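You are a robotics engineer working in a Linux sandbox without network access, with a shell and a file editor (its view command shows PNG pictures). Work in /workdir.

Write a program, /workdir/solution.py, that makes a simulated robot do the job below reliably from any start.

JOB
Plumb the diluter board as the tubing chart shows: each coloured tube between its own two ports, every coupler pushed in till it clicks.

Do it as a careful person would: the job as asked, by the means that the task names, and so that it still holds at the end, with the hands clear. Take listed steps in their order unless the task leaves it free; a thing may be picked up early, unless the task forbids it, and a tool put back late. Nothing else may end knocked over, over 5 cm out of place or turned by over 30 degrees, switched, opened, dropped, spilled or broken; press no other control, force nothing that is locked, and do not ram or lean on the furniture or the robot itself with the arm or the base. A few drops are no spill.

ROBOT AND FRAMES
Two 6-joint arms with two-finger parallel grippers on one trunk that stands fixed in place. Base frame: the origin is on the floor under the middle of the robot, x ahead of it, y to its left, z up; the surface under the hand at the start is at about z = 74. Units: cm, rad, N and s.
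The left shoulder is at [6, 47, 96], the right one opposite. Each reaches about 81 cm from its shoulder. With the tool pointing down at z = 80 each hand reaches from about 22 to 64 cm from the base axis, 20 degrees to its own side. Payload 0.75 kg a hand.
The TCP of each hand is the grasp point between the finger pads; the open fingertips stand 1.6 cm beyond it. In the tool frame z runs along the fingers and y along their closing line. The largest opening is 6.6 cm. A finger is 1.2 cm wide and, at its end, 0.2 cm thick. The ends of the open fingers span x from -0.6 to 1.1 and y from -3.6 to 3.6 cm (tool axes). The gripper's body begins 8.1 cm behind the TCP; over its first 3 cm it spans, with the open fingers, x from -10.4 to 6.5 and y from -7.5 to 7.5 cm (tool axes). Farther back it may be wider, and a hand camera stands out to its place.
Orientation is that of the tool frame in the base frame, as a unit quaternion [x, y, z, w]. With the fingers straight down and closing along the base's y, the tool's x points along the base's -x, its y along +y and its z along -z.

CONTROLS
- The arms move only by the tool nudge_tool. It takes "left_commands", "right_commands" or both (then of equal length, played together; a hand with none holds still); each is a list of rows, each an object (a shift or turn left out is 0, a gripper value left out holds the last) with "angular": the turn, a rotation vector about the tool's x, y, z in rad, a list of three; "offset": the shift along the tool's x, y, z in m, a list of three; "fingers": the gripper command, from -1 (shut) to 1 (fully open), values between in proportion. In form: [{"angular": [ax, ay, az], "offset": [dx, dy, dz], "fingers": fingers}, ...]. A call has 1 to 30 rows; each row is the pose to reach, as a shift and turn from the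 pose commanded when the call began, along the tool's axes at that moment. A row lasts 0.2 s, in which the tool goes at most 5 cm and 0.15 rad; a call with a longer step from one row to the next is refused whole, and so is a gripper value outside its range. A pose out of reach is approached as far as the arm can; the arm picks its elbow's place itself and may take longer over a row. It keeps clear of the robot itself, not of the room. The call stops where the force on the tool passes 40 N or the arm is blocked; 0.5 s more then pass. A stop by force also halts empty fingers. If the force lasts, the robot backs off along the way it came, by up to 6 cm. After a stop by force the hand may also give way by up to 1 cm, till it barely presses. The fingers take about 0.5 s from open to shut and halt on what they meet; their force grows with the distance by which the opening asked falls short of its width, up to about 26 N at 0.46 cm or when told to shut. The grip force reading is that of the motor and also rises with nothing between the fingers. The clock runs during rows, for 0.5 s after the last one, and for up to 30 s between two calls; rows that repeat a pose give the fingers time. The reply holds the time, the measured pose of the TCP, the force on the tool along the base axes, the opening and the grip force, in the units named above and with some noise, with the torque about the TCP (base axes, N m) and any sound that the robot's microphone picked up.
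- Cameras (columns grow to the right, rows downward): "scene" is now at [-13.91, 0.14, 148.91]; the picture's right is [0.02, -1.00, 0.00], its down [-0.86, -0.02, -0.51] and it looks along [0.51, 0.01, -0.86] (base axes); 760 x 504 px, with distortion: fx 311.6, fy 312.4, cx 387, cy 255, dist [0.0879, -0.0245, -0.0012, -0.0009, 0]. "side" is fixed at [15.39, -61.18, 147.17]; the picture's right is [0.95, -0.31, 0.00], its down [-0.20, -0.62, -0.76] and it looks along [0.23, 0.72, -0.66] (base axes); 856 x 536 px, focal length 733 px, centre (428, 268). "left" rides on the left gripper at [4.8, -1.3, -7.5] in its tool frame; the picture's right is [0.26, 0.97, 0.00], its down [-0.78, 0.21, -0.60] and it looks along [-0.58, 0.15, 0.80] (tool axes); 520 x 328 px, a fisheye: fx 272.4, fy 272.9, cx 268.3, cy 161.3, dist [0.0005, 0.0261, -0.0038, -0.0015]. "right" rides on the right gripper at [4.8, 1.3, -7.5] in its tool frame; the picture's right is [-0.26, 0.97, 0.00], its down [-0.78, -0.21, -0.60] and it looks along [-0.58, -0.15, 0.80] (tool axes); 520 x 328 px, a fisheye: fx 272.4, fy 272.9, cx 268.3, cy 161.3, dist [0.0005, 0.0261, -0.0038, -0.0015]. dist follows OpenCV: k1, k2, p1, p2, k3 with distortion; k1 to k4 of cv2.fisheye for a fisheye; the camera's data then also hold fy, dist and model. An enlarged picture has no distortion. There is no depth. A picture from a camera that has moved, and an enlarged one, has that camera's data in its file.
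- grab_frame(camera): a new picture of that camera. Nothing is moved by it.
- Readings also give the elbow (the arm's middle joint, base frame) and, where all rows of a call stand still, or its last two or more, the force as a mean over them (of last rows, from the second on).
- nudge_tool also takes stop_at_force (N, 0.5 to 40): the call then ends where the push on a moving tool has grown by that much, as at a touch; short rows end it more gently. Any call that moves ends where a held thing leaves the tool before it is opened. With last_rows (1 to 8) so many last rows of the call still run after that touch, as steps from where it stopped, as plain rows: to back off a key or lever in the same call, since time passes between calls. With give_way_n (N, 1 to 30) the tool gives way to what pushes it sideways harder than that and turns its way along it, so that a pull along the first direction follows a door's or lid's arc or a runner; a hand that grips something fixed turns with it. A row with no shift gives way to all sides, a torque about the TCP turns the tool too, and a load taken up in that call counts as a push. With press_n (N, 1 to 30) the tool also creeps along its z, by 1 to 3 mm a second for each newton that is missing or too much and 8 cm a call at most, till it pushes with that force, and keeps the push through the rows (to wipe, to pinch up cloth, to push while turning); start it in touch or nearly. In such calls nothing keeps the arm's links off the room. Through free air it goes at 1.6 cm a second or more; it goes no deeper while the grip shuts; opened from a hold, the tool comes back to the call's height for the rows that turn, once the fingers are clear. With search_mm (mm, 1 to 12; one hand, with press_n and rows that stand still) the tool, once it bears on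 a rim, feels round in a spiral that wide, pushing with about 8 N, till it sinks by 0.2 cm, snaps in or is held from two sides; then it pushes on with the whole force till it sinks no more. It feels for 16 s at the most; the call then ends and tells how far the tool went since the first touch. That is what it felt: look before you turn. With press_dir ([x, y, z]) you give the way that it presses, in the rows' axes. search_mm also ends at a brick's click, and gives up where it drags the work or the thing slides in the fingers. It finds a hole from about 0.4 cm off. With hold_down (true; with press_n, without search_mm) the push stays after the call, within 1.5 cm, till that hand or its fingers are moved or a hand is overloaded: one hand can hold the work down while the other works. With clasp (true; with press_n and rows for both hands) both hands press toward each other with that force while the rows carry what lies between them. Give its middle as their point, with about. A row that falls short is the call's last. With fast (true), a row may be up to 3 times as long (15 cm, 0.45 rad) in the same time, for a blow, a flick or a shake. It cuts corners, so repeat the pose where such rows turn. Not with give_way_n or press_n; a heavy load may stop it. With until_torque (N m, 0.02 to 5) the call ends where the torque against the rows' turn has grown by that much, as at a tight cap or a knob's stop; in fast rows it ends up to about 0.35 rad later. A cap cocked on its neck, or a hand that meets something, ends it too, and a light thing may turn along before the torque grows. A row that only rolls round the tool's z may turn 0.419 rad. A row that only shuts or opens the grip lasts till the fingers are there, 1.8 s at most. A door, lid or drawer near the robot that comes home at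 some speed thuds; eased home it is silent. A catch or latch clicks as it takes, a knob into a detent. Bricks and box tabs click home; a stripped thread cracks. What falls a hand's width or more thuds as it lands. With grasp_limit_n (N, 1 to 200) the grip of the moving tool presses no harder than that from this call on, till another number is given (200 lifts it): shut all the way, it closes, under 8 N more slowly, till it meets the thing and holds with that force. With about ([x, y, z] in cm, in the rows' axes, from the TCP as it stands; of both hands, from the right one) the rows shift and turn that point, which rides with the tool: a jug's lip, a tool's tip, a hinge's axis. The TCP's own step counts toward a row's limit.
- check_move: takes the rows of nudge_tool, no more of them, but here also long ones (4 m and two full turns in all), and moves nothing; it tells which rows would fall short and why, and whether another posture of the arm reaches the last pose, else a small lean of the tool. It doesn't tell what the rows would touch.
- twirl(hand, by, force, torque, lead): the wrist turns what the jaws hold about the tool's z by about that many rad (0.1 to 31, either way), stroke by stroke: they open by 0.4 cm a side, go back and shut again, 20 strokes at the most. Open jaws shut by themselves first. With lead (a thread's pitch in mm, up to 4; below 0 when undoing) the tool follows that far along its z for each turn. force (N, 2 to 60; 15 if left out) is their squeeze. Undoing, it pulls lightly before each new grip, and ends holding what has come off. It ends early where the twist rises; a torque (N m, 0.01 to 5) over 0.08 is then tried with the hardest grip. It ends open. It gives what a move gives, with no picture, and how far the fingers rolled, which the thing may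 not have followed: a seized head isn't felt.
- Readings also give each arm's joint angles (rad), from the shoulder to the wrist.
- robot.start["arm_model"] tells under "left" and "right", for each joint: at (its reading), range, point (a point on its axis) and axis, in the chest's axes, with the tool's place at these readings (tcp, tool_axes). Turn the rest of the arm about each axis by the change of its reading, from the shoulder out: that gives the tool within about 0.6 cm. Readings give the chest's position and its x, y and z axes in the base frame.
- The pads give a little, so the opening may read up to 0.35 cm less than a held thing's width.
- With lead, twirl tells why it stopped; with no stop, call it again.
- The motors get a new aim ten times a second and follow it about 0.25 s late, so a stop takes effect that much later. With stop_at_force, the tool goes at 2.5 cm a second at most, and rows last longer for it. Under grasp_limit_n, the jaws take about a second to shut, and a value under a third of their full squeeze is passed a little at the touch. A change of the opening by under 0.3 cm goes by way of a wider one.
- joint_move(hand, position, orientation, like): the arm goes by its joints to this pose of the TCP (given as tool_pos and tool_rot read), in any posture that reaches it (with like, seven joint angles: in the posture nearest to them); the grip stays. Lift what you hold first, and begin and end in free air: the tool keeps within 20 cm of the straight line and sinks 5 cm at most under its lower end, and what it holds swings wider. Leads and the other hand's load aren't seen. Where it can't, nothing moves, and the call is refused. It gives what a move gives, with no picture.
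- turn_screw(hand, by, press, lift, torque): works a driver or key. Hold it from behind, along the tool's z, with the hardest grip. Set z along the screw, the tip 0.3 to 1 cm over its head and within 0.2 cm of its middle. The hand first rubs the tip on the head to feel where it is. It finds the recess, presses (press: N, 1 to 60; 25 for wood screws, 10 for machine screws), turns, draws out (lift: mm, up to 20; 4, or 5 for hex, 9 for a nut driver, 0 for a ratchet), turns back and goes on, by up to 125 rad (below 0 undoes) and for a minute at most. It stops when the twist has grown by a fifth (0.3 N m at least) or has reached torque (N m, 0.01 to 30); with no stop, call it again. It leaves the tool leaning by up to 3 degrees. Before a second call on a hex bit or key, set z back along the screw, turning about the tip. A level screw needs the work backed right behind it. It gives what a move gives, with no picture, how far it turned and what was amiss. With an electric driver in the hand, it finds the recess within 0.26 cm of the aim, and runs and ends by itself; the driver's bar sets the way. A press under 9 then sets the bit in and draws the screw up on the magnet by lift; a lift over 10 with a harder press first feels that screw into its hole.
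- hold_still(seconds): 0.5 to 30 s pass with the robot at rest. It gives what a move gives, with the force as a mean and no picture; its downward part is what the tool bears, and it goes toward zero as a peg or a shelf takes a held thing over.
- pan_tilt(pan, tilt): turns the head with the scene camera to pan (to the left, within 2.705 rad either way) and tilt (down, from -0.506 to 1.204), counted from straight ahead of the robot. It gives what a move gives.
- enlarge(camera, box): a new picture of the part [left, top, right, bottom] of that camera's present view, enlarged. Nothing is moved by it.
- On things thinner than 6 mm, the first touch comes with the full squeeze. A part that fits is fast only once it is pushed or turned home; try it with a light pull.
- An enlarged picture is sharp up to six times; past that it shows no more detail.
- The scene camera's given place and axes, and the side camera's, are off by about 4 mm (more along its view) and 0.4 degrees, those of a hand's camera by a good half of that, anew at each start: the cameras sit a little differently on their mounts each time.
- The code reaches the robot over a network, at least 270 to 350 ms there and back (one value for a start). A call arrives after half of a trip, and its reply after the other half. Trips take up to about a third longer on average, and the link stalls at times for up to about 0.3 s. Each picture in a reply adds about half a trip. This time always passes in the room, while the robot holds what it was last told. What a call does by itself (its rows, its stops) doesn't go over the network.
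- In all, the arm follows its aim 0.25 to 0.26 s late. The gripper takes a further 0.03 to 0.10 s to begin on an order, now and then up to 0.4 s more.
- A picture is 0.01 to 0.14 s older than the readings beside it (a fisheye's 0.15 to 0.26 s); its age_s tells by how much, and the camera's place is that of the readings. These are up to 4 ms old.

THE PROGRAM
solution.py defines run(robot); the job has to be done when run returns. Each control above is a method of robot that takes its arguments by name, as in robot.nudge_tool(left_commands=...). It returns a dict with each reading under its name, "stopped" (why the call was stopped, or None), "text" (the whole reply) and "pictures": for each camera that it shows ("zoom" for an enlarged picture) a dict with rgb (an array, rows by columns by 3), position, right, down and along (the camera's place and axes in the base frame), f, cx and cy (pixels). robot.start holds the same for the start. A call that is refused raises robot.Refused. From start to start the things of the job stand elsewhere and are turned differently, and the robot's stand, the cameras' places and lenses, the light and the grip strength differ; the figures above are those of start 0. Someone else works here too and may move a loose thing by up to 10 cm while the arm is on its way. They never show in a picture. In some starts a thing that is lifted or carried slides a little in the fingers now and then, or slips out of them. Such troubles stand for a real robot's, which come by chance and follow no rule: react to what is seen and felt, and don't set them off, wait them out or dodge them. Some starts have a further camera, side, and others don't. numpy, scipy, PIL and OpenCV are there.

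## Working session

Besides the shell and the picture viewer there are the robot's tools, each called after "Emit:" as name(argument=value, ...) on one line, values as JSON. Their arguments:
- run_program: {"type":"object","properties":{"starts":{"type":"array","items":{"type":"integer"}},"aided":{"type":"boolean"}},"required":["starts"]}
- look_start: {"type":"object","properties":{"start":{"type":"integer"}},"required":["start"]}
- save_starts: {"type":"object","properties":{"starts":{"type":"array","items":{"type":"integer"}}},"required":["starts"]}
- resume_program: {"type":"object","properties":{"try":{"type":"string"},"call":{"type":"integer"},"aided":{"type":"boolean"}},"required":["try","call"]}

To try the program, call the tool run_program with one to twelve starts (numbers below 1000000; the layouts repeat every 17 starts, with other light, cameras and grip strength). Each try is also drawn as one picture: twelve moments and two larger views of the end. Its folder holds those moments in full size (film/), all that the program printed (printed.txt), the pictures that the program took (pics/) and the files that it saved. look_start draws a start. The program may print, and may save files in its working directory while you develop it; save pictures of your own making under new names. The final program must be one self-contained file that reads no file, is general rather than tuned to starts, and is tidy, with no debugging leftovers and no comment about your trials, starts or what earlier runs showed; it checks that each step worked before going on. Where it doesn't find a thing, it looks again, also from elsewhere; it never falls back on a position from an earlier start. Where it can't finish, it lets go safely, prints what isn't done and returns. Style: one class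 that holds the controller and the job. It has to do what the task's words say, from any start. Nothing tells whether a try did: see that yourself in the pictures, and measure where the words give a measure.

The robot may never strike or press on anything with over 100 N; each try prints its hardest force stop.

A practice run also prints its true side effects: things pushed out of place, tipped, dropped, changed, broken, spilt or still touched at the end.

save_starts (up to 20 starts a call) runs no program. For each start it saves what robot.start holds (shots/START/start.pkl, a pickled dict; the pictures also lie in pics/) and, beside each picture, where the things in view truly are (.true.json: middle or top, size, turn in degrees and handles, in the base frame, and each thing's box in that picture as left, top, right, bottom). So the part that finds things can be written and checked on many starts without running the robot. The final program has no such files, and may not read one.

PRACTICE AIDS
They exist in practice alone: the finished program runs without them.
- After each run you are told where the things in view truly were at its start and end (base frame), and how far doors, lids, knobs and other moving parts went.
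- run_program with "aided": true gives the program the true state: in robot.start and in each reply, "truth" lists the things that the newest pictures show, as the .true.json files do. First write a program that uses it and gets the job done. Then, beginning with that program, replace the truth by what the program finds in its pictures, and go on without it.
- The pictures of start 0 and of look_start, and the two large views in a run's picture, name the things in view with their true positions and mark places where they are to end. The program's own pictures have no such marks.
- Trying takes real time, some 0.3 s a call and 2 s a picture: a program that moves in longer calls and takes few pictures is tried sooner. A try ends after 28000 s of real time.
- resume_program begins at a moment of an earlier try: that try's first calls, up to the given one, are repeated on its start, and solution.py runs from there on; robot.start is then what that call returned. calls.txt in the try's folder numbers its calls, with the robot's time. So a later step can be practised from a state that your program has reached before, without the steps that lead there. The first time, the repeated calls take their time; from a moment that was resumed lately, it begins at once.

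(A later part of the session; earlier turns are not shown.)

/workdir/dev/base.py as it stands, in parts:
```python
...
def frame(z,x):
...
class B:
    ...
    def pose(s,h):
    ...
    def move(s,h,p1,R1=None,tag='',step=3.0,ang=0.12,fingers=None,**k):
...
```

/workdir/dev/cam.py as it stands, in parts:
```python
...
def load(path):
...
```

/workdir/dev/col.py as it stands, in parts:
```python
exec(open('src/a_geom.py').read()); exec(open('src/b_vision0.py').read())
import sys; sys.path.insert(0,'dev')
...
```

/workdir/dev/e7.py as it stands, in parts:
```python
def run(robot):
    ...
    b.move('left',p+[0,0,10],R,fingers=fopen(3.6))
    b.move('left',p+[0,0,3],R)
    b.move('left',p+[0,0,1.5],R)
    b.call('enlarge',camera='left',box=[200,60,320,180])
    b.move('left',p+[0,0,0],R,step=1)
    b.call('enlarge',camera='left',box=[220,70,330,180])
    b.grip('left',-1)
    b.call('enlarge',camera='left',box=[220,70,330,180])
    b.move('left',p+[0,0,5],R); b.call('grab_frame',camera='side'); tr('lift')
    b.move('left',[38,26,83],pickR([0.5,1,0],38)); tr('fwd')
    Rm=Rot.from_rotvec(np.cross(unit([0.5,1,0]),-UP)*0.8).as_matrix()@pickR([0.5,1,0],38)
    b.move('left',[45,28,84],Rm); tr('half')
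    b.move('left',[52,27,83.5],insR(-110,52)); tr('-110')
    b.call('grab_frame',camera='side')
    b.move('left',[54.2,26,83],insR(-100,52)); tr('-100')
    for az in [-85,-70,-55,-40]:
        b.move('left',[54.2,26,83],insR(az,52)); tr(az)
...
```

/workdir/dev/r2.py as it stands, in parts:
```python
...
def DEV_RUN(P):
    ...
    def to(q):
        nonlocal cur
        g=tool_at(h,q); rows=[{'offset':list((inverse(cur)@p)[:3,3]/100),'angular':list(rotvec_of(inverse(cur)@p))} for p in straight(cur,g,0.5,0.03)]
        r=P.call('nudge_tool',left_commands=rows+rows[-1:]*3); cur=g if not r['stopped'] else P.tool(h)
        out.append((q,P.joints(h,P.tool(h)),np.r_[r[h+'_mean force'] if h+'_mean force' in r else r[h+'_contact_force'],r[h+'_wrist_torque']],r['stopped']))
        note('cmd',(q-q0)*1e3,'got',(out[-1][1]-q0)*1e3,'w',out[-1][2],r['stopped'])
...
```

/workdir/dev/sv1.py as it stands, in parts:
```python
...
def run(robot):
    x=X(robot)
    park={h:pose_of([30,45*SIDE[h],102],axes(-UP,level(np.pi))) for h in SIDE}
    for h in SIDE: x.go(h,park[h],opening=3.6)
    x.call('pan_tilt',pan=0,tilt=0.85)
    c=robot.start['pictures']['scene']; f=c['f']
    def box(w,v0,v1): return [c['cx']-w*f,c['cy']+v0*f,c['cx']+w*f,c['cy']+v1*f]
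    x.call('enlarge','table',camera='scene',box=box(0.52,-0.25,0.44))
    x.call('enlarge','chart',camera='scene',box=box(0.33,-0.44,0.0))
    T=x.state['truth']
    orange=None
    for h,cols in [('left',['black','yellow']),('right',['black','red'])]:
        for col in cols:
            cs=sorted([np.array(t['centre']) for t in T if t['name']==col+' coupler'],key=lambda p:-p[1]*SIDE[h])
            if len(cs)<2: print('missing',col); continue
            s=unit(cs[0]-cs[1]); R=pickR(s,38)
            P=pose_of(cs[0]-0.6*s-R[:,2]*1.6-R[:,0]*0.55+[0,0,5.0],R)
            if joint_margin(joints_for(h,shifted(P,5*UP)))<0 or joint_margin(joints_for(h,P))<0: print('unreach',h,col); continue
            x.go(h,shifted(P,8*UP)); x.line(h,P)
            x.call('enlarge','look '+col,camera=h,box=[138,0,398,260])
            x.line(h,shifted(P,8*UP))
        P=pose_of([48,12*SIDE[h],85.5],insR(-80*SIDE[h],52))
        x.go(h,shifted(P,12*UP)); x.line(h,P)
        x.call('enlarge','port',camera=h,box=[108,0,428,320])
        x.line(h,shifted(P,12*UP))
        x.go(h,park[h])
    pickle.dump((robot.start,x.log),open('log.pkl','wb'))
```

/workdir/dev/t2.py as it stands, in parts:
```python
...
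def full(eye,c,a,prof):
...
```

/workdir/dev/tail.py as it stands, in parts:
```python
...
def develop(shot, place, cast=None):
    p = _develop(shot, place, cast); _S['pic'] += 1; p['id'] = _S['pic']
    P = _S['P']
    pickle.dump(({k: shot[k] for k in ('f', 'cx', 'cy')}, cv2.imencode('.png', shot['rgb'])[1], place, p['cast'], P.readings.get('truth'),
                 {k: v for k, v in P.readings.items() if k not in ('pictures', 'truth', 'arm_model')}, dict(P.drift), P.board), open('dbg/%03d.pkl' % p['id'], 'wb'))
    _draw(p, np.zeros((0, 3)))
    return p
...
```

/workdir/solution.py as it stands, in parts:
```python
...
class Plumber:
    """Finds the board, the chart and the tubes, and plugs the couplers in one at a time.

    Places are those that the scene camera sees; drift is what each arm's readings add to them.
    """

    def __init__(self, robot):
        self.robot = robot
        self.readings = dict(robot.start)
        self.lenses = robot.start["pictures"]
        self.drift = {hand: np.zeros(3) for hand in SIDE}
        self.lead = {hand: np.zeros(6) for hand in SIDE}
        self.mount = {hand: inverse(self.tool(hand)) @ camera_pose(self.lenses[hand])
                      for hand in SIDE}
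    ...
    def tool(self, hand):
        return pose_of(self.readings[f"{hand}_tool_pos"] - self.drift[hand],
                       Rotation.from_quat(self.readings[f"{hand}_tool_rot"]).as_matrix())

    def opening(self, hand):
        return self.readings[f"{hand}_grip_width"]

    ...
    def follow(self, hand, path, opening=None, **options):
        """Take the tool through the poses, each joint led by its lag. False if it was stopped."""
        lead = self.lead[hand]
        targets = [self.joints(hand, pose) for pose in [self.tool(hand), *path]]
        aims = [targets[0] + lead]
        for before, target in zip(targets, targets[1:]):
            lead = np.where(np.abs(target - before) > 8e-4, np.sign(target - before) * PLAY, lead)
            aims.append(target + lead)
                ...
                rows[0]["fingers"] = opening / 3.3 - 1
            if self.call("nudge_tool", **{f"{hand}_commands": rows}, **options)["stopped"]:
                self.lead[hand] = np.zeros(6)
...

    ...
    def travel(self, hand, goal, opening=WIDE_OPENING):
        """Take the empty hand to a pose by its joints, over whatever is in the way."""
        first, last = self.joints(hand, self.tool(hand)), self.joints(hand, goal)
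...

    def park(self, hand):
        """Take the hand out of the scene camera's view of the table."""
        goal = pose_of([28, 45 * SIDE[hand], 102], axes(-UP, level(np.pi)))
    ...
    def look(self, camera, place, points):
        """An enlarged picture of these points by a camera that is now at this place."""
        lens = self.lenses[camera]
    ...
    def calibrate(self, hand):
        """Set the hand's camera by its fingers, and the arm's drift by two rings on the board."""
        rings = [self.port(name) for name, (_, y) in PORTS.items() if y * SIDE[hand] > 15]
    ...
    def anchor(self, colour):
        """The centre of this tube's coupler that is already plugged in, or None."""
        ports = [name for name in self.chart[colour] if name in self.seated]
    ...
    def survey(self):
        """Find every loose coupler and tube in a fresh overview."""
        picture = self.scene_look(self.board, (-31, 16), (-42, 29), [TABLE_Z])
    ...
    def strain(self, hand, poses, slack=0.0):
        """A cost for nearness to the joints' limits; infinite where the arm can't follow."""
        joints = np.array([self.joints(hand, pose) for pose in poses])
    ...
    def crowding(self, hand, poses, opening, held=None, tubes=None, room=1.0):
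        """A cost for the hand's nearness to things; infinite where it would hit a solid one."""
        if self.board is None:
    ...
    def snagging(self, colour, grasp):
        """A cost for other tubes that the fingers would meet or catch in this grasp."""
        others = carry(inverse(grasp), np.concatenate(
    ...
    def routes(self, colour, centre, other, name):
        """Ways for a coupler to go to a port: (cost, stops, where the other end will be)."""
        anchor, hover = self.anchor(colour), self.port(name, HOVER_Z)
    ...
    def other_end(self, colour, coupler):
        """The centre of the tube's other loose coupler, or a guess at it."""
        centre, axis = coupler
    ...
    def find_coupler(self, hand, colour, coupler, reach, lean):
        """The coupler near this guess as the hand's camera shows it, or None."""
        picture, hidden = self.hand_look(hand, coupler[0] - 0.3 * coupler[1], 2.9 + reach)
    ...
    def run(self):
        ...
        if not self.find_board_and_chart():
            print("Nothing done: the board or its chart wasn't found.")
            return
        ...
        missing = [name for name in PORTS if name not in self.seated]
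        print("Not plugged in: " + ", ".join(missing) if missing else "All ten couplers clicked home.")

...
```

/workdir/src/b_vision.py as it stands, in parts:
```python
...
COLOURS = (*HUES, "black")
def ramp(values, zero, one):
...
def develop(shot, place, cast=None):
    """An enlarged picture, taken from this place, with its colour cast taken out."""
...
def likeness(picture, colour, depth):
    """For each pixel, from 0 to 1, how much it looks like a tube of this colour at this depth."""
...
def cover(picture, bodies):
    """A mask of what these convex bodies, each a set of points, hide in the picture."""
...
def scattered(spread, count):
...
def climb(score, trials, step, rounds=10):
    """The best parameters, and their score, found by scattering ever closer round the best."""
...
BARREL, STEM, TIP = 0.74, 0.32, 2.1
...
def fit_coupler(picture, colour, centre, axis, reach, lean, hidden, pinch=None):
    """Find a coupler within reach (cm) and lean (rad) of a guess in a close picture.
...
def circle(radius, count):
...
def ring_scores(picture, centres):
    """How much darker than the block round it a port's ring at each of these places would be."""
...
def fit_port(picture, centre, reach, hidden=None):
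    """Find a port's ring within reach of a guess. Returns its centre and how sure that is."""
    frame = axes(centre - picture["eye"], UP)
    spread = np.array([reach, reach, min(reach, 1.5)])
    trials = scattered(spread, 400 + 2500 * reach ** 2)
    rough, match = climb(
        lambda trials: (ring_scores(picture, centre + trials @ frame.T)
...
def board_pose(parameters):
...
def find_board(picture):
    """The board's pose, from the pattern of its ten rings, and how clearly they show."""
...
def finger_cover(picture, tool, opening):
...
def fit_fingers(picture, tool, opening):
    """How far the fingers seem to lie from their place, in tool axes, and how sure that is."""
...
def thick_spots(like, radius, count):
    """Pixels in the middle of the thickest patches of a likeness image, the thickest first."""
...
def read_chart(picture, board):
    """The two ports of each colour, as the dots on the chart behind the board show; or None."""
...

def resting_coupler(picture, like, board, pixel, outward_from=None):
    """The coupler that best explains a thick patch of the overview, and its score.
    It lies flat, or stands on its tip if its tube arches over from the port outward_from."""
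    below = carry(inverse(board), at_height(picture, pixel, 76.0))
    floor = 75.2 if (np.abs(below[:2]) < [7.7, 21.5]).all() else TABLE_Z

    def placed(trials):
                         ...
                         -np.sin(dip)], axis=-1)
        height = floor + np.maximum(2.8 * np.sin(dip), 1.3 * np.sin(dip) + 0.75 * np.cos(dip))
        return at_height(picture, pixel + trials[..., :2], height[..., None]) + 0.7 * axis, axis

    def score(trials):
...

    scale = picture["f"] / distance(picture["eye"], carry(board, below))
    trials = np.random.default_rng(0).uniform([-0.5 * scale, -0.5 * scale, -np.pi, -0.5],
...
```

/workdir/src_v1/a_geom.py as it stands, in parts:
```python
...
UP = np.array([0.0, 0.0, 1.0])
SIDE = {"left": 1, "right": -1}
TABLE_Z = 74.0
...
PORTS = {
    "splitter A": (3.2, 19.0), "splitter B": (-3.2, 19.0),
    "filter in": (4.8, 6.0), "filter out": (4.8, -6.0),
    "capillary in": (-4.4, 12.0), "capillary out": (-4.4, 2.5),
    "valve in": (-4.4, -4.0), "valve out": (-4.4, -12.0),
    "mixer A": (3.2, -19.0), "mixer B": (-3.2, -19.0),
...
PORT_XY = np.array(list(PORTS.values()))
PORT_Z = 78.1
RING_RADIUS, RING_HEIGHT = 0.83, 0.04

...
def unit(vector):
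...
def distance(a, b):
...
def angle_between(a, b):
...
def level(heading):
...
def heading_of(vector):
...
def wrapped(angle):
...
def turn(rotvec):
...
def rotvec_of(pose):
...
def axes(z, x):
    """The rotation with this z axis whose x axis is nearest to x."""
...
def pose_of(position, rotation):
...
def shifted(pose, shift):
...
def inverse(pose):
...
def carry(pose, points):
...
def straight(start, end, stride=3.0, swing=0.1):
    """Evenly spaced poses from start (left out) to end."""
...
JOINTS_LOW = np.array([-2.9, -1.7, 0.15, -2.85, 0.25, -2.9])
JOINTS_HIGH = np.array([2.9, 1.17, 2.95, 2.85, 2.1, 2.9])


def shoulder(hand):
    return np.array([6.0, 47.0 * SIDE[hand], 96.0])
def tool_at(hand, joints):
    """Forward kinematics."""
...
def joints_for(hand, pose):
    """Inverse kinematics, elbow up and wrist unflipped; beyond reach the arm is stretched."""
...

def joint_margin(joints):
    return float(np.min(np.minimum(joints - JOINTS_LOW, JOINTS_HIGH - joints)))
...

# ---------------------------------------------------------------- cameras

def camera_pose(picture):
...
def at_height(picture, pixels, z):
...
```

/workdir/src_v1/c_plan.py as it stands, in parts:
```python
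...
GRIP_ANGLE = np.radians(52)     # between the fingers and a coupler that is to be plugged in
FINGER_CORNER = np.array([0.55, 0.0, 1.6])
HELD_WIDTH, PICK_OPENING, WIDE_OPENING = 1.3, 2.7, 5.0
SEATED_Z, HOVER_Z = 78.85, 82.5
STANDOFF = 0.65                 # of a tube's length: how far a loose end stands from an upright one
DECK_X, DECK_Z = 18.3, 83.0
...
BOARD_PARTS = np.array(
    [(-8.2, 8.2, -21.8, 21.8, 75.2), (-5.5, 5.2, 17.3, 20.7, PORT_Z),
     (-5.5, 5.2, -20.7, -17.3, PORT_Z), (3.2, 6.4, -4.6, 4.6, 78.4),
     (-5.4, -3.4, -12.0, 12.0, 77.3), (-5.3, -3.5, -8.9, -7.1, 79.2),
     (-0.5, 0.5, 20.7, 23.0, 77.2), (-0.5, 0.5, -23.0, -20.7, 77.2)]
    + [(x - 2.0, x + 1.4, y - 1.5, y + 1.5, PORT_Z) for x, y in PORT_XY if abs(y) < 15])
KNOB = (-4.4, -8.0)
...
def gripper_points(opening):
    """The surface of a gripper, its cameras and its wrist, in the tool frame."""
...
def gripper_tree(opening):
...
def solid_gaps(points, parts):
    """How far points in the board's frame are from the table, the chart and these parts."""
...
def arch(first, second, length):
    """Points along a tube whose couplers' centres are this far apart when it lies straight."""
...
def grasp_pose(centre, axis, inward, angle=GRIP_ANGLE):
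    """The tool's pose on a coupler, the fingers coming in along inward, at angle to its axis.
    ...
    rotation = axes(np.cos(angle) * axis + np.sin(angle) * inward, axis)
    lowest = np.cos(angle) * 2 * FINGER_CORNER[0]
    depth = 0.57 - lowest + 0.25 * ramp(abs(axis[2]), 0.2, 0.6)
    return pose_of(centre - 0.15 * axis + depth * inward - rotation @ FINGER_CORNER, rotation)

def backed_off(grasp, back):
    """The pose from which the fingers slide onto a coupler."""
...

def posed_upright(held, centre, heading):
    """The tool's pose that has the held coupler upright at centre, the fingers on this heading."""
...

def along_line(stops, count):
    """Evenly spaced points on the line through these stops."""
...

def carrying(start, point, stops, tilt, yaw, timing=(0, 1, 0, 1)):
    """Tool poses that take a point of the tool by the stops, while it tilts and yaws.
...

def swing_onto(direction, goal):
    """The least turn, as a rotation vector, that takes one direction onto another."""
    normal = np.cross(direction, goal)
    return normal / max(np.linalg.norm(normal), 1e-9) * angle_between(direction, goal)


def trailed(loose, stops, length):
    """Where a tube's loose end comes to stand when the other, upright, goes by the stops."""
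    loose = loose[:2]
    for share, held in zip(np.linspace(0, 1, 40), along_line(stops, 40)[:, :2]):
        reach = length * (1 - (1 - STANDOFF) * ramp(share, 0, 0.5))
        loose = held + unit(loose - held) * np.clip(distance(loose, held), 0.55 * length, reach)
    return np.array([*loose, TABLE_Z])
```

```bash
cd /workdir; python - <<'E'
s=open('src/a_geom.py').read()
a=s.index('def joint_margin('); b=s.index('# ---------------------------------------------------------------- cameras')
s=s[:a]+'''def yielding(hand, joints, point, forces):
    """How far the soft joints must be led to make a point of the tool bear with these forces."""
    levers = [carry(tool_at(hand, joints + nudge), point) - carry(tool_at(hand, joints), point)
              for nudge in np.eye(6) * 1e-4]
    return np.asarray(forces) @ np.transpose(levers) * 1e4 / STIFFNESS


'''+s[b:]
s=s.replace('''JOINTS_HIGH = np.array([2.9, 1.17, 2.95, 2.85, 2.1, 2.9])
''','''JOINTS_HIGH = np.array([2.9, 1.17, 2.95, 2.85, 2.1, 2.9])
STIFFNESS = np.array([8e3, 21e3, 16e3, 13e3, 17e3, 2e3])        # N cm per rad
PLAY = np.array([0.002, 0.013, 0.006, 0.006, 0.004, 0.002])     # each joint's lag from friction
''')
open('src/a_geom.py','w').write(s)

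s=open('src/b_vision.py').read()
s=s.replace('''    frame = axes(centre - picture["eye"], UP)
    spread = np.array([reach, reach, min(reach, 1.5)])
    trials = scattered(spread, 400 + 2500 * reach ** 2)
''','''    frame = axes(centre - picture["eye"], UP)
    spread = np.array([0.7, 1, 1]) * reach
    trials = scattered(spread, 400 + 2500 * reach ** 2)
''')
s=s.replace('''        height = floor + np.maximum(2.8 * np.sin(dip), 1.3 * np.sin(dip) + 0.75 * np.cos(dip))
        return at_height(picture, pixel + trials[..., :2], height[..., None]) + 0.7 * axis, axis
''','''        height = floor + resting_height(axis) - 0.7 * axis[..., 2]
        return at_height(picture, pixel + trials[..., :2], height[..., None]) + 0.7 * axis, axis
''')
s=s.replace('''    below = carry(inverse(board), at_height(picture, pixel, 76.0))
    floor = 75.2 if (np.abs(below[:2]) < [7.7, 21.5]).all() else TABLE_Z
''','''    below = at_height(picture, pixel, 76.0)
    floor = floor_under(board, below)
''')
s=s.replace('distance(picture["eye"], carry(board, below))','distance(picture["eye"], below)')
s=s.replace('''def resting_coupler(''','''def floor_under(board, point):
    return PLATE_Z if (np.abs(carry(inverse(board), point)[:2]) < [7.7, 21.5]).all() else TABLE_Z


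def resting_height(axis):
    """How high a coupler's centre is above what it lies or stands on."""
    sink = np.abs(axis[..., 2])
    return np.maximum(TIP * sink, 0.6 * sink + BARREL * np.sqrt(1 - sink ** 2))


def resting_coupler(''')
open('src/b_vision.py','w').write(s)
s=open('src/a_geom.py').read()
s=s.replace("PORT_Z = 78.1\n","PLATE_Z, PORT_Z = 75.2, 78.1\n")
open('src/a_geom.py','w').write(s)

s=open('src/c_plan.py').read()
s=s.replace("21.8, 21.8, 75.2)","21.8, 21.8, PLATE_Z)")
s=s.replace('''    lowest = np.cos(angle) * 2 * FINGER_CORNER[0]
    depth = 0.57 - lowest + 0.25 * ramp(abs(axis[2]), 0.2, 0.6)
''','''    standing = ramp(abs(axis[2]), 0.2, 0.6)
    lowest = max(np.cos(angle), 0) * 2 * FINGER_CORNER[0] + 1.2 * abs(rotation[2, 1]) * (1 - standing)
    depth = 0.57 - lowest + 0.25 * standing
''')
a=s.index('def posed_upright('); b=s.index('def along_line(')
s=s[:a]+'''def posed(held, centre, axis, inward):
    """The tool's pose that has the held coupler at this place, the fingers coming along inward."""
    rotation = axes(axis, inward) @ axes(held[1], UP).T
    return pose_of(centre - rotation @ held[0], rotation)


def moved(pose, coupler):
    return carry(pose, coupler[0]), pose[:3, :3] @ coupler[1]


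def standing_at(place, port):
    """A loose coupler that stands on its tip at this place, its tube arching over from the port."""
    axis = 0.6 * unit((place - port) * [1, 1, 0]) - 0.8 * UP
    return np.array([*place[:2], TABLE_Z + resting_height(axis)]), axis


'''+s[b:]
a=s.index('def carrying(')
s=s[:a]+'''def swing_onto(direction, goal):
    """The least turn, as a rotation vector, that takes one direction onto another."""
    normal = np.cross(direction, goal)
    return normal / max(np.linalg.norm(normal), 1e-9) * angle_between(direction, goal)


def tilt_and_yaw(start, end):
    """The turn from one pose to another, as a tilt (a level rotation vector) and then a yaw."""
    rotation = end[:3, :3] @ start[:3, :3].T
    tilt = swing_onto(rotation[2], UP)
    return tilt, heading_of(rotation @ turn(tilt)[0])


def carrying(start, point, stops, tilt, yaw, timing):
    """Tool poses that take a point of the tool by the stops, while it tilts and yaws.

    timing gives the shares of the way at which tilting, then yawing, begin and end."""
    stops = np.array([carry(start, point), *stops])
    rate = np.linalg.norm(tilt) / (timing[1] - timing[0]) + abs(yaw) / (timing[3] - timing[2])
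    count = int(max(np.linalg.norm(np.diff(stops, axis=0), axis=1).sum() / 2, rate / 0.09)) + 2
    path = []
    for share, place in zip(np.linspace(0, 1, count), along_line(stops, count)):
        rotation = (turn(UP * yaw * ramp(share, *timing[2:]))
                    @ turn(tilt * ramp(share, *timing[:2])) @ start[:3, :3])
        path.append(pose_of(place - rotation @ point, rotation))
    return path[1:]


def trailed(loose, stops, length, standoff):
    """Where a tube's loose end comes to rest when the other goes by the stops.

    standoff is the share of the tube's length that the ends are then apart at the most."""
    loose = loose[:2]
    for share, held in zip(np.linspace(0, 1, 40), along_line(stops, 40)[:, :2]):
        reach = length * (1 - (1 - standoff) * ramp(share, 0, 0.5))
        loose = held + unit(loose - held) * np.clip(distance(loose, held), 0.85 * reach, reach)
    return np.array([*loose, TABLE_Z + BARREL])
'''
open('src/c_plan.py','w').write(s)
E
cat > src/d_job.py <<'E'


# ---------------------------------------------------------------- the job

TIMINGS = ((0.05, 0.55, 0.35, 1.0), (0.05, 0.95, 0.05, 0.95), (0.45, 1.0, 0.0, 0.6))
SHIFT_ANGLES = np.radians([52, 70, 90, 115])
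SHIFT_COST = 2.5
TRIES_PER_TUBE = 7


class Plumber:
    """Finds the board, the chart and the tubes, and plugs the couplers in one at a time.

    Places are those that the scene camera sees; drift is what each arm's readings add to them.
    A held coupler is given in the tool frame.
    """

    def __init__(self, robot):
        self.robot = robot
        self.readings = dict(robot.start)
        self.lenses = robot.start["pictures"]
        self.drift = {hand: np.zeros(3) for hand in SIDE}
        self.lead = {hand: np.zeros(6) for hand in SIDE}
        self.mount = {hand: inverse(self.tool(hand)) @ camera_pose(self.lenses[hand])
                      for hand in SIDE}
        self.cast = {}
        self.head = None
        self.board = None
        self.chart = {}
        self.seated = {}
        self.loose = {colour: [] for colour in COLOURS}
        self.lying = {colour: np.zeros((0, 3)) for colour in COLOURS}
        self.length = dict.fromkeys(COLOURS, 24.0)
        self.held = None
        self.clicks = 0
        self.failures = []

    # ------------------------------------------------------------ moving

    def call(self, control, **arguments):
        reply = getattr(self.robot, control)(**arguments)
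        self.readings.update(reply)
        self.clicks += "snap" in reply["text"]
        return reply

    def tool(self, hand):
        return pose_of(self.readings[f"{hand}_tool_pos"] - self.drift[hand],
                       Rotation.from_quat(self.readings[f"{hand}_tool_rot"]).as_matrix())

    def opening(self, hand):
        return self.readings[f"{hand}_grip_width"]

    def joints(self, hand, pose):
        return joints_for(hand, shifted(pose, self.drift[hand]))

    def drive(self, hand, targets, opening=None, loads=None):
        """Take the joints through the targets, each led by its lag. False if the arm was stopped.

        loads, one for each target, lead the joints further so that the tool bears on something."""
        here = self.joints(hand, self.tool(hand))
        aims, lead = [here + self.lead[hand]], np.clip(self.lead[hand], -PLAY, PLAY)
        for before, target in zip([here, *targets], targets):
            lead = np.where(np.abs(target - before) > 8e-4, np.sign(target - before) * PLAY, lead)
            aims.append(target + lead)
        if loads is not None:
            aims[1:] = aims[1:] + loads
        origin, *stops = [tool_at(hand, aim) for aim in aims]
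        poses = [pose for a, b in zip([origin, *stops], stops) for pose in straight(a, b, 4.8, 0.12)]
        while poses:
            steps = list(itertools.takewhile(lambda step: np.linalg.norm(rotvec_of(step)) < 2.0,
                                             [inverse(origin) @ pose for pose in poses[:30]]))
            rows = [{"offset": list(step[:3, 3] / 100), "angular": list(rotvec_of(step))}
                    for step in steps]
            if opening is not None:
                rows[0]["fingers"] = opening / 3.3 - 1
            try:
                stopped = self.call("nudge_tool", **{f"{hand}_commands": rows})["stopped"]
            except self.robot.Refused:
                stopped = True
            if stopped:
                self.lead[hand] = np.zeros(6)
                return False
            origin, poses = poses[len(rows) - 1], poses[len(rows):]
        self.lead[hand] = lead if loads is None else aims[-1] - self.joints(hand, self.tool(hand))
        return True

    def follow(self, hand, path, opening=None):
        return self.drive(hand, [self.joints(hand, pose) for pose in path], opening)

    def slide(self, hand, shift):
        """A straight move. False if it was stopped."""
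        return self.follow(hand, straight(self.tool(hand), shifted(self.tool(hand), shift), 1.2))

    def ease(self, hand, goal, onward, within, opening=None):
        """Bring the tool to within this distance of the goal. False if it can't get there.

        Each joint runs up to the goal the way in which it will go on, so that its friction is
        the same every time, and what is left over is made up for in the next run-up."""
        path = straight(self.tool(hand), shifted(goal, -0.5 * onward), 1.2)
        if self.strain(hand, [*path, goal], slack=0.09) == np.inf:
            return False
        target = self.joints(hand, goal)
        step = self.joints(hand, shifted(goal, 0.5 * onward)) - target
        run_up = np.copysign(np.maximum(np.abs(step), 0.004), step)
        way = [self.joints(hand, pose) for pose in path[:-1]]
        for _ in range(4):
            way += [target - share * run_up for share in (1, 1, 0.65, 0.3, 0, 0)]
            if not self.drive(hand, way, opening):
                return False
            miss, way = distance(self.tool(hand)[:3, 3], goal[:3, 3]), []
            if miss < within:
                break
        return miss < 1.0

    def push(self, hand, shift, forces):
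        """Shift the held coupler, then make its tip bear with each of these forces in turn."""
        tool = self.tool(hand)
        targets = [self.joints(hand, pose) for pose in straight(tool, shifted(tool, shift), 0.2)]
        loads = yielding(hand, targets[-1], self.held[0] + TIP * self.held[1],
                         [np.zeros(3)] * len(targets) + list(forces))
        return self.drive(hand, targets + targets[-1:] * len(forces), loads=loads)

    def grip(self, hand, opening):
        self.call("nudge_tool", **{f"{hand}_commands": [{"fingers": opening / 3.3 - 1}]})

    def travel(self, hand, goal, opening=WIDE_OPENING):
        """Take the empty hand to a pose by its joints, over whatever is in the way."""
        first, last = self.joints(hand, self.tool(hand)), self.joints(hand, goal)
        count = int(np.abs(last - first).max() / 0.09) + 12
        shares = np.linspace(0, 1, count)[1:, None]
        tubes, ways = self.arches(), []
        for hop, wait in ((0, 0), (0.15, 0), (0.2, 0.15), (0.35, 0.2), (0.5, 0.25)):
            joints = first + (last - first) * ramp(shares, wait, 1 - wait)
            joints[:, 1:2] -= hop * ramp(np.minimum(shares, 1 - shares), 0, 0.25)
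            path = [shifted(tool_at(hand, row), -self.drift[hand]) for row in joints]
            crowding = self.crowding(hand, path[1:-1], opening, tubes, room=2.0)
            ways.append((min(crowding, 100 - 2 * hop) + hop, path))
            if crowding == 0:
                break
        return self.follow(hand, min(ways, key=lambda way: way[0])[1], opening)

    def park(self, hand):
        """Take the hand out of the scene camera's view of the table."""
        goal = pose_of([28, 45 * SIDE[hand], 102], axes(-UP, level(np.pi)))
        for _ in range(3):
            if distance(self.tool(hand)[:3, 3], goal[:3, 3]) < 5 or self.travel(hand, goal):
                return
            self.slide(hand, 4 * UP)

    # ------------------------------------------------------------ looking

    def look(self, camera, place, points):
        """An enlarged picture of these points by a camera that is now at this place."""
        lens = self.lenses[camera]
        local = unit(carry(inverse(place), points))
        off_axis = np.arccos(local[:, 2:])
        radius = off_axis if lens.get("model") == "fisheye" else np.tan(off_axis)
        pixels = unit(local[:, :2] + 1e-9) * radius * lens["f"] + [lens["cx"], lens["cy"]]
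        size = np.array(lens["rgb"].shape[1::-1])
        low = np.clip(pixels.min(axis=0), 0, size - 60)
        high = np.clip(pixels.max(axis=0), low + 60, size)
        shot = self.call("enlarge", camera=camera,
                         box=[int(edge) for edge in (*low, *high)])["pictures"]["zoom"]
        picture = develop(shot, place, self.cast.get(camera))
        self.cast[camera] = picture["cast"]
        return picture

    def hand_look(self, hand, points, margin):
        """A picture of these points by the hand's camera, and a mask of the fingers in it."""
        place = self.tool(hand) @ self.mount[hand]
        corners = np.array([(x, y, 0) for x in (-1, 1) for y in (-1, 1)]) @ place[:3, :3].T
        around = np.reshape(points, (-1, 1, 3)) + margin * corners
        picture = self.look(hand, place, around.reshape(-1, 3))
        return picture, finger_cover(picture, self.tool(hand), self.opening(hand))

    def aim_head(self, pan, tilt):
        self.call("pan_tilt", pan=pan, tilt=tilt)
        self.head = camera_pose(self.call("grab_frame", camera="scene")["pictures"]["scene"])

    def scene_look(self, frame, xs, ys, zs):
        return self.look("scene", self.head, carry(frame, list(itertools.product(xs, ys, zs))))

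    def find_board_and_chart(self):
        for pan, tilt in ((0, 0.85), (0.15, 0.75), (-0.15, 0.95), (0, 0.7)):
            self.cast.pop("scene", None)
            self.aim_head(pan, tilt)
            board, match = find_board(self.scene_look(np.eye(4), (28, 72), (-40, 40), [TABLE_Z]))
            if match > 0.3:
                self.board = board
                self.chart = read_chart(self.scene_look(board, [17], (-32, 32), (70, 104)), board)
                if self.chart:
                    return True
        return False

    def port(self, name, z=PORT_Z):
        return carry(self.board, [*PORTS[name], z])

    def calibrate(self, hand):
        """Set the hand's camera by its fingers, and the arm's drift by two rings on the board."""
        rings = [self.port(name) for name, (_, y) in PORTS.items() if y * SIDE[hand] > 15]
        middle = np.mean(rings, axis=0)
        toward = heading_of(middle - shoulder(hand))
        fingers_seen = False
        for height, swing in ((7, 0), (9, 0.4), (6, -0.4), (11, 0)):
            self.travel(hand, pose_of(middle + height * UP + 1.5 * level(toward + swing),
                                      axes(-UP, -level(toward + swing))), 3.6)
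            if not fingers_seen:
                tool = self.tool(hand)
                picture, _ = self.hand_look(hand, carry(tool, [0, 0, 0.5]), 4.0)
                shift, on_edge = fit_fingers(picture, tool, self.opening(hand))
                fingers_seen = on_edge > 0.6
                self.mount[hand] = shifted(self.mount[hand], -shift * fingers_seen)
            picture, hidden = self.hand_look(hand, rings, 5.0)
            guess, _ = climb(lambda trials: sum(ring_scores(picture, ring + trials) for ring in rings),
                             scattered([4, 4, 3], 20000), np.full(3, 0.15))
            fits = [fit_port(picture, ring + guess, 0.6, hidden) for ring in rings]
            if fingers_seen and all(match > 0.3 and on_edge > 0.6 for *_, match, on_edge in fits):
                self.drift[hand] += np.mean([fit[0] for fit in fits], axis=0) - middle
                return True
        return False

    def anchor(self, colour):
        """The centre of this tube's coupler that is already plugged in, or None."""
        ports = [name for name in self.chart[colour] if name in self.seated]
        return self.port(ports[0], SEATED_Z) if ports else None

    def open_ports(self, colour):
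        return [name for name in self.chart[colour] if name not in self.seated]

    def on_board(self, points):
        return (np.abs(carry(inverse(self.board), points)[..., :2] - [2, 0]) < [10.6, 23]).all(axis=-1)

    def survey(self):
        """Find every loose coupler and tube in a fresh overview."""
        picture = self.scene_look(self.board, (-31, 16), (-42, 29), [TABLE_Z])
        depth = distance(self.board[:3, 3] + TABLE_Z * UP, picture["eye"]) - 6
        table = cover(picture, [carry(self.board, list(itertools.product(
            (-33, 11), (-42, 29), [TABLE_Z])))])
        fittings = cover(picture, [carry(self.board, [*place, z] + circle(1.1, 12))
                                   for place in (*PORT_XY, KNOB) for z in (PORT_Z, 79)])
        for colour in COLOURS:
            wanted = len(self.open_ports(colour))
            self.loose[colour], self.lying[colour] = [], np.zeros((0, 3))
            if not wanted:
                continue
            anchor = self.anchor(colour)
            like = likeness(picture, colour, depth) * table
            if colour == "black":
                like = like * (1 - fittings)
            found = [resting_coupler(picture, like, self.board, pixel, anchor)
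                     for pixel in thick_spots(like, 0.7 * picture["f"] / depth, 16)]
            for coupler, match in sorted(found, key=lambda item: -item[1]):
                others = [centre for centre, _ in self.loose[colour]]
                if (match > 0.6 and len(others) < wanted
                        and all(5 < distance(coupler[0], other) < 45 for other in others)
                        and (anchor is None or 3 < angle_between(
                            coupler[0] - picture["eye"], anchor - picture["eye"]) * depth
                            < self.length[colour] + 3)):
                    self.loose[colour].append(coupler)
            if anchor is None:
                pixels = np.argwhere(cv2.erode(like, np.ones((2, 2))) > 0.7)[::3, ::-1]
                points = at_height(picture, pixels.reshape(-1, 2), 74.5)
                self.lying[colour] = points[~self.on_board(points)]
            if len(self.loose[colour]) == 2:
                span = distance(self.loose[colour][0][0], self.loose[colour][1][0])
                self.length[colour] = max(self.length[colour], span)

    # ------------------------------------------------------------ planning

    def strain(self, hand, poses, slack=0.0):
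        """A cost for nearness to the joints' limits; infinite where the arm can't follow."""
        joints = np.array([self.joints(hand, pose) for pose in poses])
        margins = np.minimum(joints - JOINTS_LOW, JOINTS_HIGH - joints)
        if margins.min() < -slack or np.abs(np.diff(joints, axis=0)).max(initial=0) > 0.6:
            return np.inf
        return 2 * float(ramp(margins, 0.35, 0).max(axis=0).sum())

    def arches(self, in_hand=None):
        """Points along the tubes that rise from the board, but only a stub of the one in hand."""
        points = [np.zeros((0, 3))]
        for colour, names in self.chart.items():
            ends = [(self.port(name, SEATED_Z), -UP) for name in names if name in self.seated]
            if len(ends) == 1 and colour != in_hand:
                ends += self.loose[colour][:1]
            if len(ends) == 2:
                points.append(arch(*ends, self.length[colour]))
            elif ends:
                points.append(ends[0][0] + np.outer(np.arange(2.5, 8), UP))
        return np.concatenate(points)

    def crowding(self, hand, poses, opening, tubes, held=None, room=1.0):
        """A cost for the hand's nearness to things; infinite where it would hit a solid one."""
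        if self.board is None:
            return 0.0 if min(pose[2, 3] for pose in poses) > 92 else np.inf
        body = gripper_points(opening)
        if held is not None:
            body = np.concatenate([body, held[0] + np.outer([0.7, 1.5, TIP + 0.2], held[1])])
        wanted = room * np.clip(0.25 * (1.6 - body[:, 2]), 0.15, 1.5) + (room - 1)
        points = np.array([carry(pose, body) for pose in poses])
        plugs = [(x - 0.8, x + 0.8, y - 0.8, y + 0.8, SEATED_Z + TIP + 0.3)
                 for x, y in (PORTS[name] for name in self.seated)]
        gaps = solid_gaps(carry(inverse(self.board), points), np.array([*BOARD_PARTS, *plugs]))
        deck = np.maximum(points[..., 0] + self.drift[hand][0] - DECK_X, points[..., 2] - DECK_Z)
        gaps = np.minimum(gaps, deck)
        if gaps.min() < 0:
            return np.inf
        cost = 4 * float(ramp(gaps / wanted, 1, 0).max())
        if len(tubes):
            near = gripper_tree(opening).query([carry(inverse(pose), tubes) for pose in poses],
                                               distance_upper_bound=3)[0]
            stiffness = 0.4 + ramp(tubes[:, 2], 86, 81)
            cost += float((ramp(near, 0.8 + 0.7 * room, 0.5) * stiffness).sum(axis=1).max())
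        return cost

    def snagging(self, colour, grasp):
        """A cost for other tubes that the fingers would meet or catch in this grasp."""
        others = carry(inverse(grasp), np.concatenate(
            [points for other, points in self.lying.items() if other != colour]))
        if not len(others):
            return 0.0
        near = min(gripper_tree(width).query(others)[0].min() for width in (HELD_WIDTH, PICK_OPENING))
        return 9 * float(ramp(near, 0.9, 0.2))

    def distrust(self, pose):
        """A cost for each time that picking or plugging has failed in about this pose."""
        return 2.5 * sum(distance(failed[:3, 3], pose[:3, 3]) < 2
                         and angle_between(failed[:3, 2], pose[:3, 2]) < 0.3
                         for failed in self.failures)

    def stranding(self, end):
        """A cost for leaving a tube's end at this place: too near the board or the table's edge."""
        x, y, _ = carry(inverse(self.board), end)
        return 8 * ramp(x, -14, -8) + 4 * ramp(x, -24, -29) + 4 * ramp(abs(y), 20, 27)

    def grasps(self, hand, colour, coupler, angles):
        """The ways in which this hand can take the coupler, the cheapest first: (cost, grasp)."""
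        centre, axis = coupler
        anchor, tubes = self.anchor(colour), self.arches(colour)
        if anchor is not None:
            tubes = np.concatenate([tubes, arch((anchor, -UP), coupler, self.length[colour])[:-5]])
        lying = abs(axis[2]) < 0.25
        rolls = [0, 0.2, -0.2] if lying else np.radians(np.arange(-120, 121, 15))
        found = []
        for angle, roll in itertools.product(angles, rolls):
            inward = turn(axis * roll) @ axes(axis, [1e-3, 0, -1])[:, 0]
            grasp = grasp_pose(centre, axis, inward, angle)
            poses = [backed_off(grasp, back) for back in (0, 2, 4, 6)]
            cost = self.strain(hand, poses) + (40 if lying else 0.8) * roll ** 2
            if cost < np.inf:
                cost += self.crowding(hand, poses, PICK_OPENING, tubes)
            if cost < np.inf:
                found.append((cost + self.snagging(colour, grasp) + self.distrust(grasp), grasp))
        return sorted(found, key=lambda item: item[0])

    def pluggings(self, hand, colour, name, held, other_end):
        """The poses in which this hand can have the held coupler seated: (cost, pose)."""
        seat = self.port(name, SEATED_Z)
        tubes = np.concatenate([self.arches(colour),
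                                arch((seat, -UP), other_end, self.length[colour])[5:]])
        for heading in np.radians(np.arange(-180, 180, 10)):
            final = posed(held, seat, -UP, level(heading))
            poses = [final, shifted(final, 2 * UP), shifted(final, (HOVER_Z - SEATED_Z) * UP),
                     shifted(final, UP - 4 * final[:3, 2])]
            cost = self.strain(hand, poses)
            if cost < np.inf:
                backward = abs(wrapped(heading_of(other_end[0] - seat) - heading))
                cost += self.crowding(hand, poses, PICK_OPENING, tubes)
                cost += 4 * ramp(backward, 1.4, np.pi) + self.distrust(final)
            if cost < np.inf:
                yield cost, final

    def routes(self, colour, centre, other, name):
        """Ways for a coupler to go to a port: (cost, detour, how the other end will then be)."""
        anchor, hover = self.anchor(colour), self.port(name, HOVER_Z)
        if anchor is None:
            detours = [[carry(self.board, [front, np.clip(PORTS[name][1] + side, -30, 25), 80.5])]
                       for front in (-14, -22) for side in (-8, 0, 8)]
        else:
            radius = max(9.0, (distance(centre[:2], anchor[:2]) + distance(hover[:2], anchor[:2])) / 2)
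            halfway = unit(unit((centre - anchor) * [1, 1, 0]) + unit((hover - anchor) * [1, 1, 0]))
            detours = [[(anchor + sign * radius * halfway) * [1, 1, 0] + HOVER_Z * UP]
                       for sign in (1, -1)]
        for detour in [[], *detours]:
            line = along_line([centre, *detour, hover], 30)
            cost = 0.03 * np.linalg.norm(np.diff(line, axis=0), axis=1).sum()
            if anchor is None:
                end = trailed(other, line, self.length[colour], STANDOFF)
                second = next(self.port(port) for port in self.chart[colour] if port != name)
                swing = abs(wrapped(heading_of(end - hover) - heading_of(second - hover)))
                yield cost + self.stranding(end) + 1.5 * swing, detour, standing_at(end, hover)
            else:
                closest = np.linalg.norm((line - anchor)[:, :2], axis=1).min()
                cost += 6 * ramp(closest, min(9, distance(hover[:2], anchor[:2])), 2)
                yield cost, detour, (anchor, -UP)

    def deliveries(self, hand, colour, start, held, other):
        """The ways to bring a held coupler over an open port, as options for best_option."""
        centre = carry(start, held[0])
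        for name in self.open_ports(colour):
            routes = sorted(self.routes(colour, centre, other, name), key=lambda route: route[0])[:3]
            for cost, final in self.pluggings(hand, colour, name, held, routes[0][2]):
                hover = self.port(name, HOVER_Z) - 1.2 * level(heading_of(final[:3, 2]))
                twist = 0.7 * tilt_and_yaw(start, final)[1] ** 2
                for route_cost, detour, end in routes:
                    yield {"cost": cost + twist + route_cost, "hand": hand, "start": start,
                           "held": held, "stops": [*detour, hover], "final": final,
                           "port": name, "other end": end}

    def resting_places(self, colour, centre, other):
        """Places where a coupler could be put down: (cost of plugging from there, coupler)."""
        anchor, length = self.anchor(colour), self.length[colour]
        if anchor is None:
            layouts = []
            for x, y in itertools.product((-15, -19, -23), (-18, -13, -8, 8, 13, 18)):
                place = carry(self.board, [x, y, TABLE_Z + BARREL])
                end = trailed(other, [centre, place], length, 1.0)
                risk = self.stranding(end) / 4 + 20 * ramp(carry(inverse(self.board), end)[1], 23, 28)
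                layouts.append((risk, [(place, unit(place - end)), (end, unit(end - place))]))
        else:
            places = [anchor + STANDOFF * length * level(bearing)
                      for bearing in np.radians(np.arange(0, 360, 20))]
            layouts = [(self.stranding(place), [standing_at(place, anchor)]) for place in places]
        places = [(risk + self.plan_plugging(colour, couplers)["cost"], couplers[0])
                  for risk, couplers in layouts if risk < 5]
        return sorted(places, key=lambda place: place[0])[:8]

    def set_downs(self, hand, colour, start, held, places):
        """The ways to put a held coupler down at these places, as options for best_option."""
        tubes = self.arches(colour)
        for cost, (centre, axis) in places:
            final = posed(held, centre + 0.4 * UP, axis, -UP)
            poses = [final, backed_off(final, 4)]
            cost += self.strain(hand, poses) + self.crowding(hand, poses, PICK_OPENING, tubes)
            cost += 0.03 * distance(centre, carry(start, held[0]))
            yield {"cost": cost + SHIFT_COST + 0.3 * tilt_and_yaw(start, final)[1] ** 2,
                   "hand": hand, "start": start, "held": held, "stops": [centre + 3.5 * UP],
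                   "final": final, "port": None}

    def transport(self, option, tubes):
        """The best path that lifts the held coupler and takes it by the stops, and its cost."""
        hand, start, held = option["hand"], option["start"], option["held"]
        centre = carry(start, held[0])
        best = np.inf, None
        for extra, timing in itertools.product((0, 3.5, 8), TIMINGS):
            if best[0] < 0.6 * extra + 0.5:
                break
            lift = max(1.5, (81.0 if self.on_board(centre) else 78.5) + extra - centre[2])
            rise = straight(start, shifted(start, lift * UP), 1.5)
            path = rise + carrying(rise[-1], held[0], [stop + extra * UP for stop in option["stops"]],
                                   *tilt_and_yaw(start, option["final"]), timing)
            if extra:
                path += straight(path[-1], shifted(path[-1], -extra * UP), 1.5)
            cost = 0.6 * extra + self.strain(hand, path, slack=0.05)
            if cost < best[0]:
                cost += self.crowding(hand, path[len(rise) - 1::2], HELD_WIDTH, tubes, held)
            if cost < best[0]:
                best = cost, path
        return best

    def best_option(self, colour, options):
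        """The cheapest option, with its path; its cost is infinite if none can be carried out."""
        best, tubes = {"cost": np.inf}, self.arches(colour)
        for option in sorted(options, key=lambda option: option["cost"])[:60]:
            if option["cost"] >= best["cost"] - 1.0:
                break
            extra, path = self.transport(option, tubes)
            if option["cost"] + extra < best["cost"]:
                best = dict(option, cost=option["cost"] + extra, path=path)
        return best

    def other_end(self, colour, coupler, couplers):
        """The centre of the tube's other loose coupler, or a guess at it."""
        centre, axis = coupler
        others = [other for other, _ in couplers if distance(other, centre) > 5]
        return others[0] if others else centre - self.length[colour] * axis

    def plan_plugging(self, colour, couplers):
        """The best way to take one of these couplers and plug it in."""
        options = []
        for hand, coupler in itertools.product(SIDE, couplers):
            other = self.other_end(colour, coupler, couplers)
            for cost, grasp in self.grasps(hand, colour, coupler, [GRIP_ANGLE])[:4]:
                options += [dict(option, cost=option["cost"] + cost) for option in self.deliveries(
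                    hand, colour, grasp, moved(inverse(grasp), coupler), other)]
        return self.best_option(colour, options)

    def plan_shifting(self, colour, couplers):
        """The best way to take one of these couplers to where it can be plugged in from."""
        options = []
        for coupler in couplers:
            grasps = [(hand, *found) for hand in SIDE
                      for found in self.grasps(hand, colour, coupler, SHIFT_ANGLES)[:8]]
            places = grasps and self.resting_places(colour, coupler[0],
                                                    self.other_end(colour, coupler, couplers))
            places = [place for place in places if distance(place[1][0], coupler[0]) > 3]
            for hand, cost, grasp in grasps:
                options += [dict(option, cost=option["cost"] + cost) for option in self.set_downs(
                    hand, colour, grasp, moved(inverse(grasp), coupler), places)]
        return self.best_option(colour, options)

    def plan(self, colour):
        """The best next step for this tube: to plug a coupler in, or first to shift one."""
        plans = [self.plan_plugging(colour, self.loose[colour])]
        if plans[0]["cost"] > 7.5:
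            plans.append(self.plan_shifting(colour, self.loose[colour]))
        return min(plans, key=lambda plan: plan["cost"])

    # ------------------------------------------------------------ handling a coupler

    def find_coupler(self, hand, colour, coupler, reach, lean):
        """The coupler near this guess as the hand's camera shows it, or None."""
        for more in (0, 1):
            picture, hidden = self.hand_look(hand, coupler[0] - 0.3 * coupler[1], 2.9 + reach + more)
            centre, axis, match, on_edge = fit_coupler(picture, colour, *coupler, reach + more,
                                                       lean + 0.3 * more, hidden)
            if match > 0.45 and on_edge > 0.5:
                return centre, axis
        return None

    def approach(self, colour, plan):
        """Bring a hand over the coupler, planning anew if it isn't as thought.

        Returns the plan and the coupler as the hand sees it, or None."""
        for _ in range(3):
            if plan["cost"] == np.inf:
                return None
            hand, expected = plan["hand"], moved(plan["start"], plan["held"])
            self.park(next(other for other in SIDE if other != hand))
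            seen = (self.travel(hand, backed_off(plan["start"], 6))
                    and self.find_coupler(hand, colour, expected, 2.5, 0.55))
            if not seen:
                self.failures.append(plan["start"])
                return None
            centre, axis = seen
            if distance(centre, expected[0]) < 2 and angle_between(axis, expected[1]) < 0.25:
                return plan, seen
            axis = axis if abs(axis[2]) > 0.2 else unit(axis * [1, 1, 0])
            z = max(floor_under(self.board, centre) + resting_height(axis), centre[2] - 1)
            self.loose[colour] = [(np.array([*centre[:2], z]), axis)] + [
                other for other in self.loose[colour] if distance(other[0], expected[0]) > 1]
            plan = self.plan(colour)
        return None

    def pick(self, hand, colour, plan, coupler):
        """Close the fingers on the coupler as the plan has it. True if they hold it."""
        angle = angle_between(plan["held"][1], UP)
        for back in (2.2, 0, 0, 0):
            grasp = grasp_pose(*coupler, axes(coupler[1], plan["start"][:3, 2])[:, 0], angle)
            if distance(grasp[:3, 3], self.tool(hand)[:3, 3]) < 0.2:
                break
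            onward = grasp[:3, 3] - backed_off(grasp, 1)[:3, 3]
            coupler = (self.ease(hand, backed_off(grasp, back), onward, 0.12 + 0.15 * back, PICK_OPENING)
                       and self.find_coupler(hand, colour, coupler, 0.5 + 0.2 * back, 0.2))
            if not coupler:
                return False
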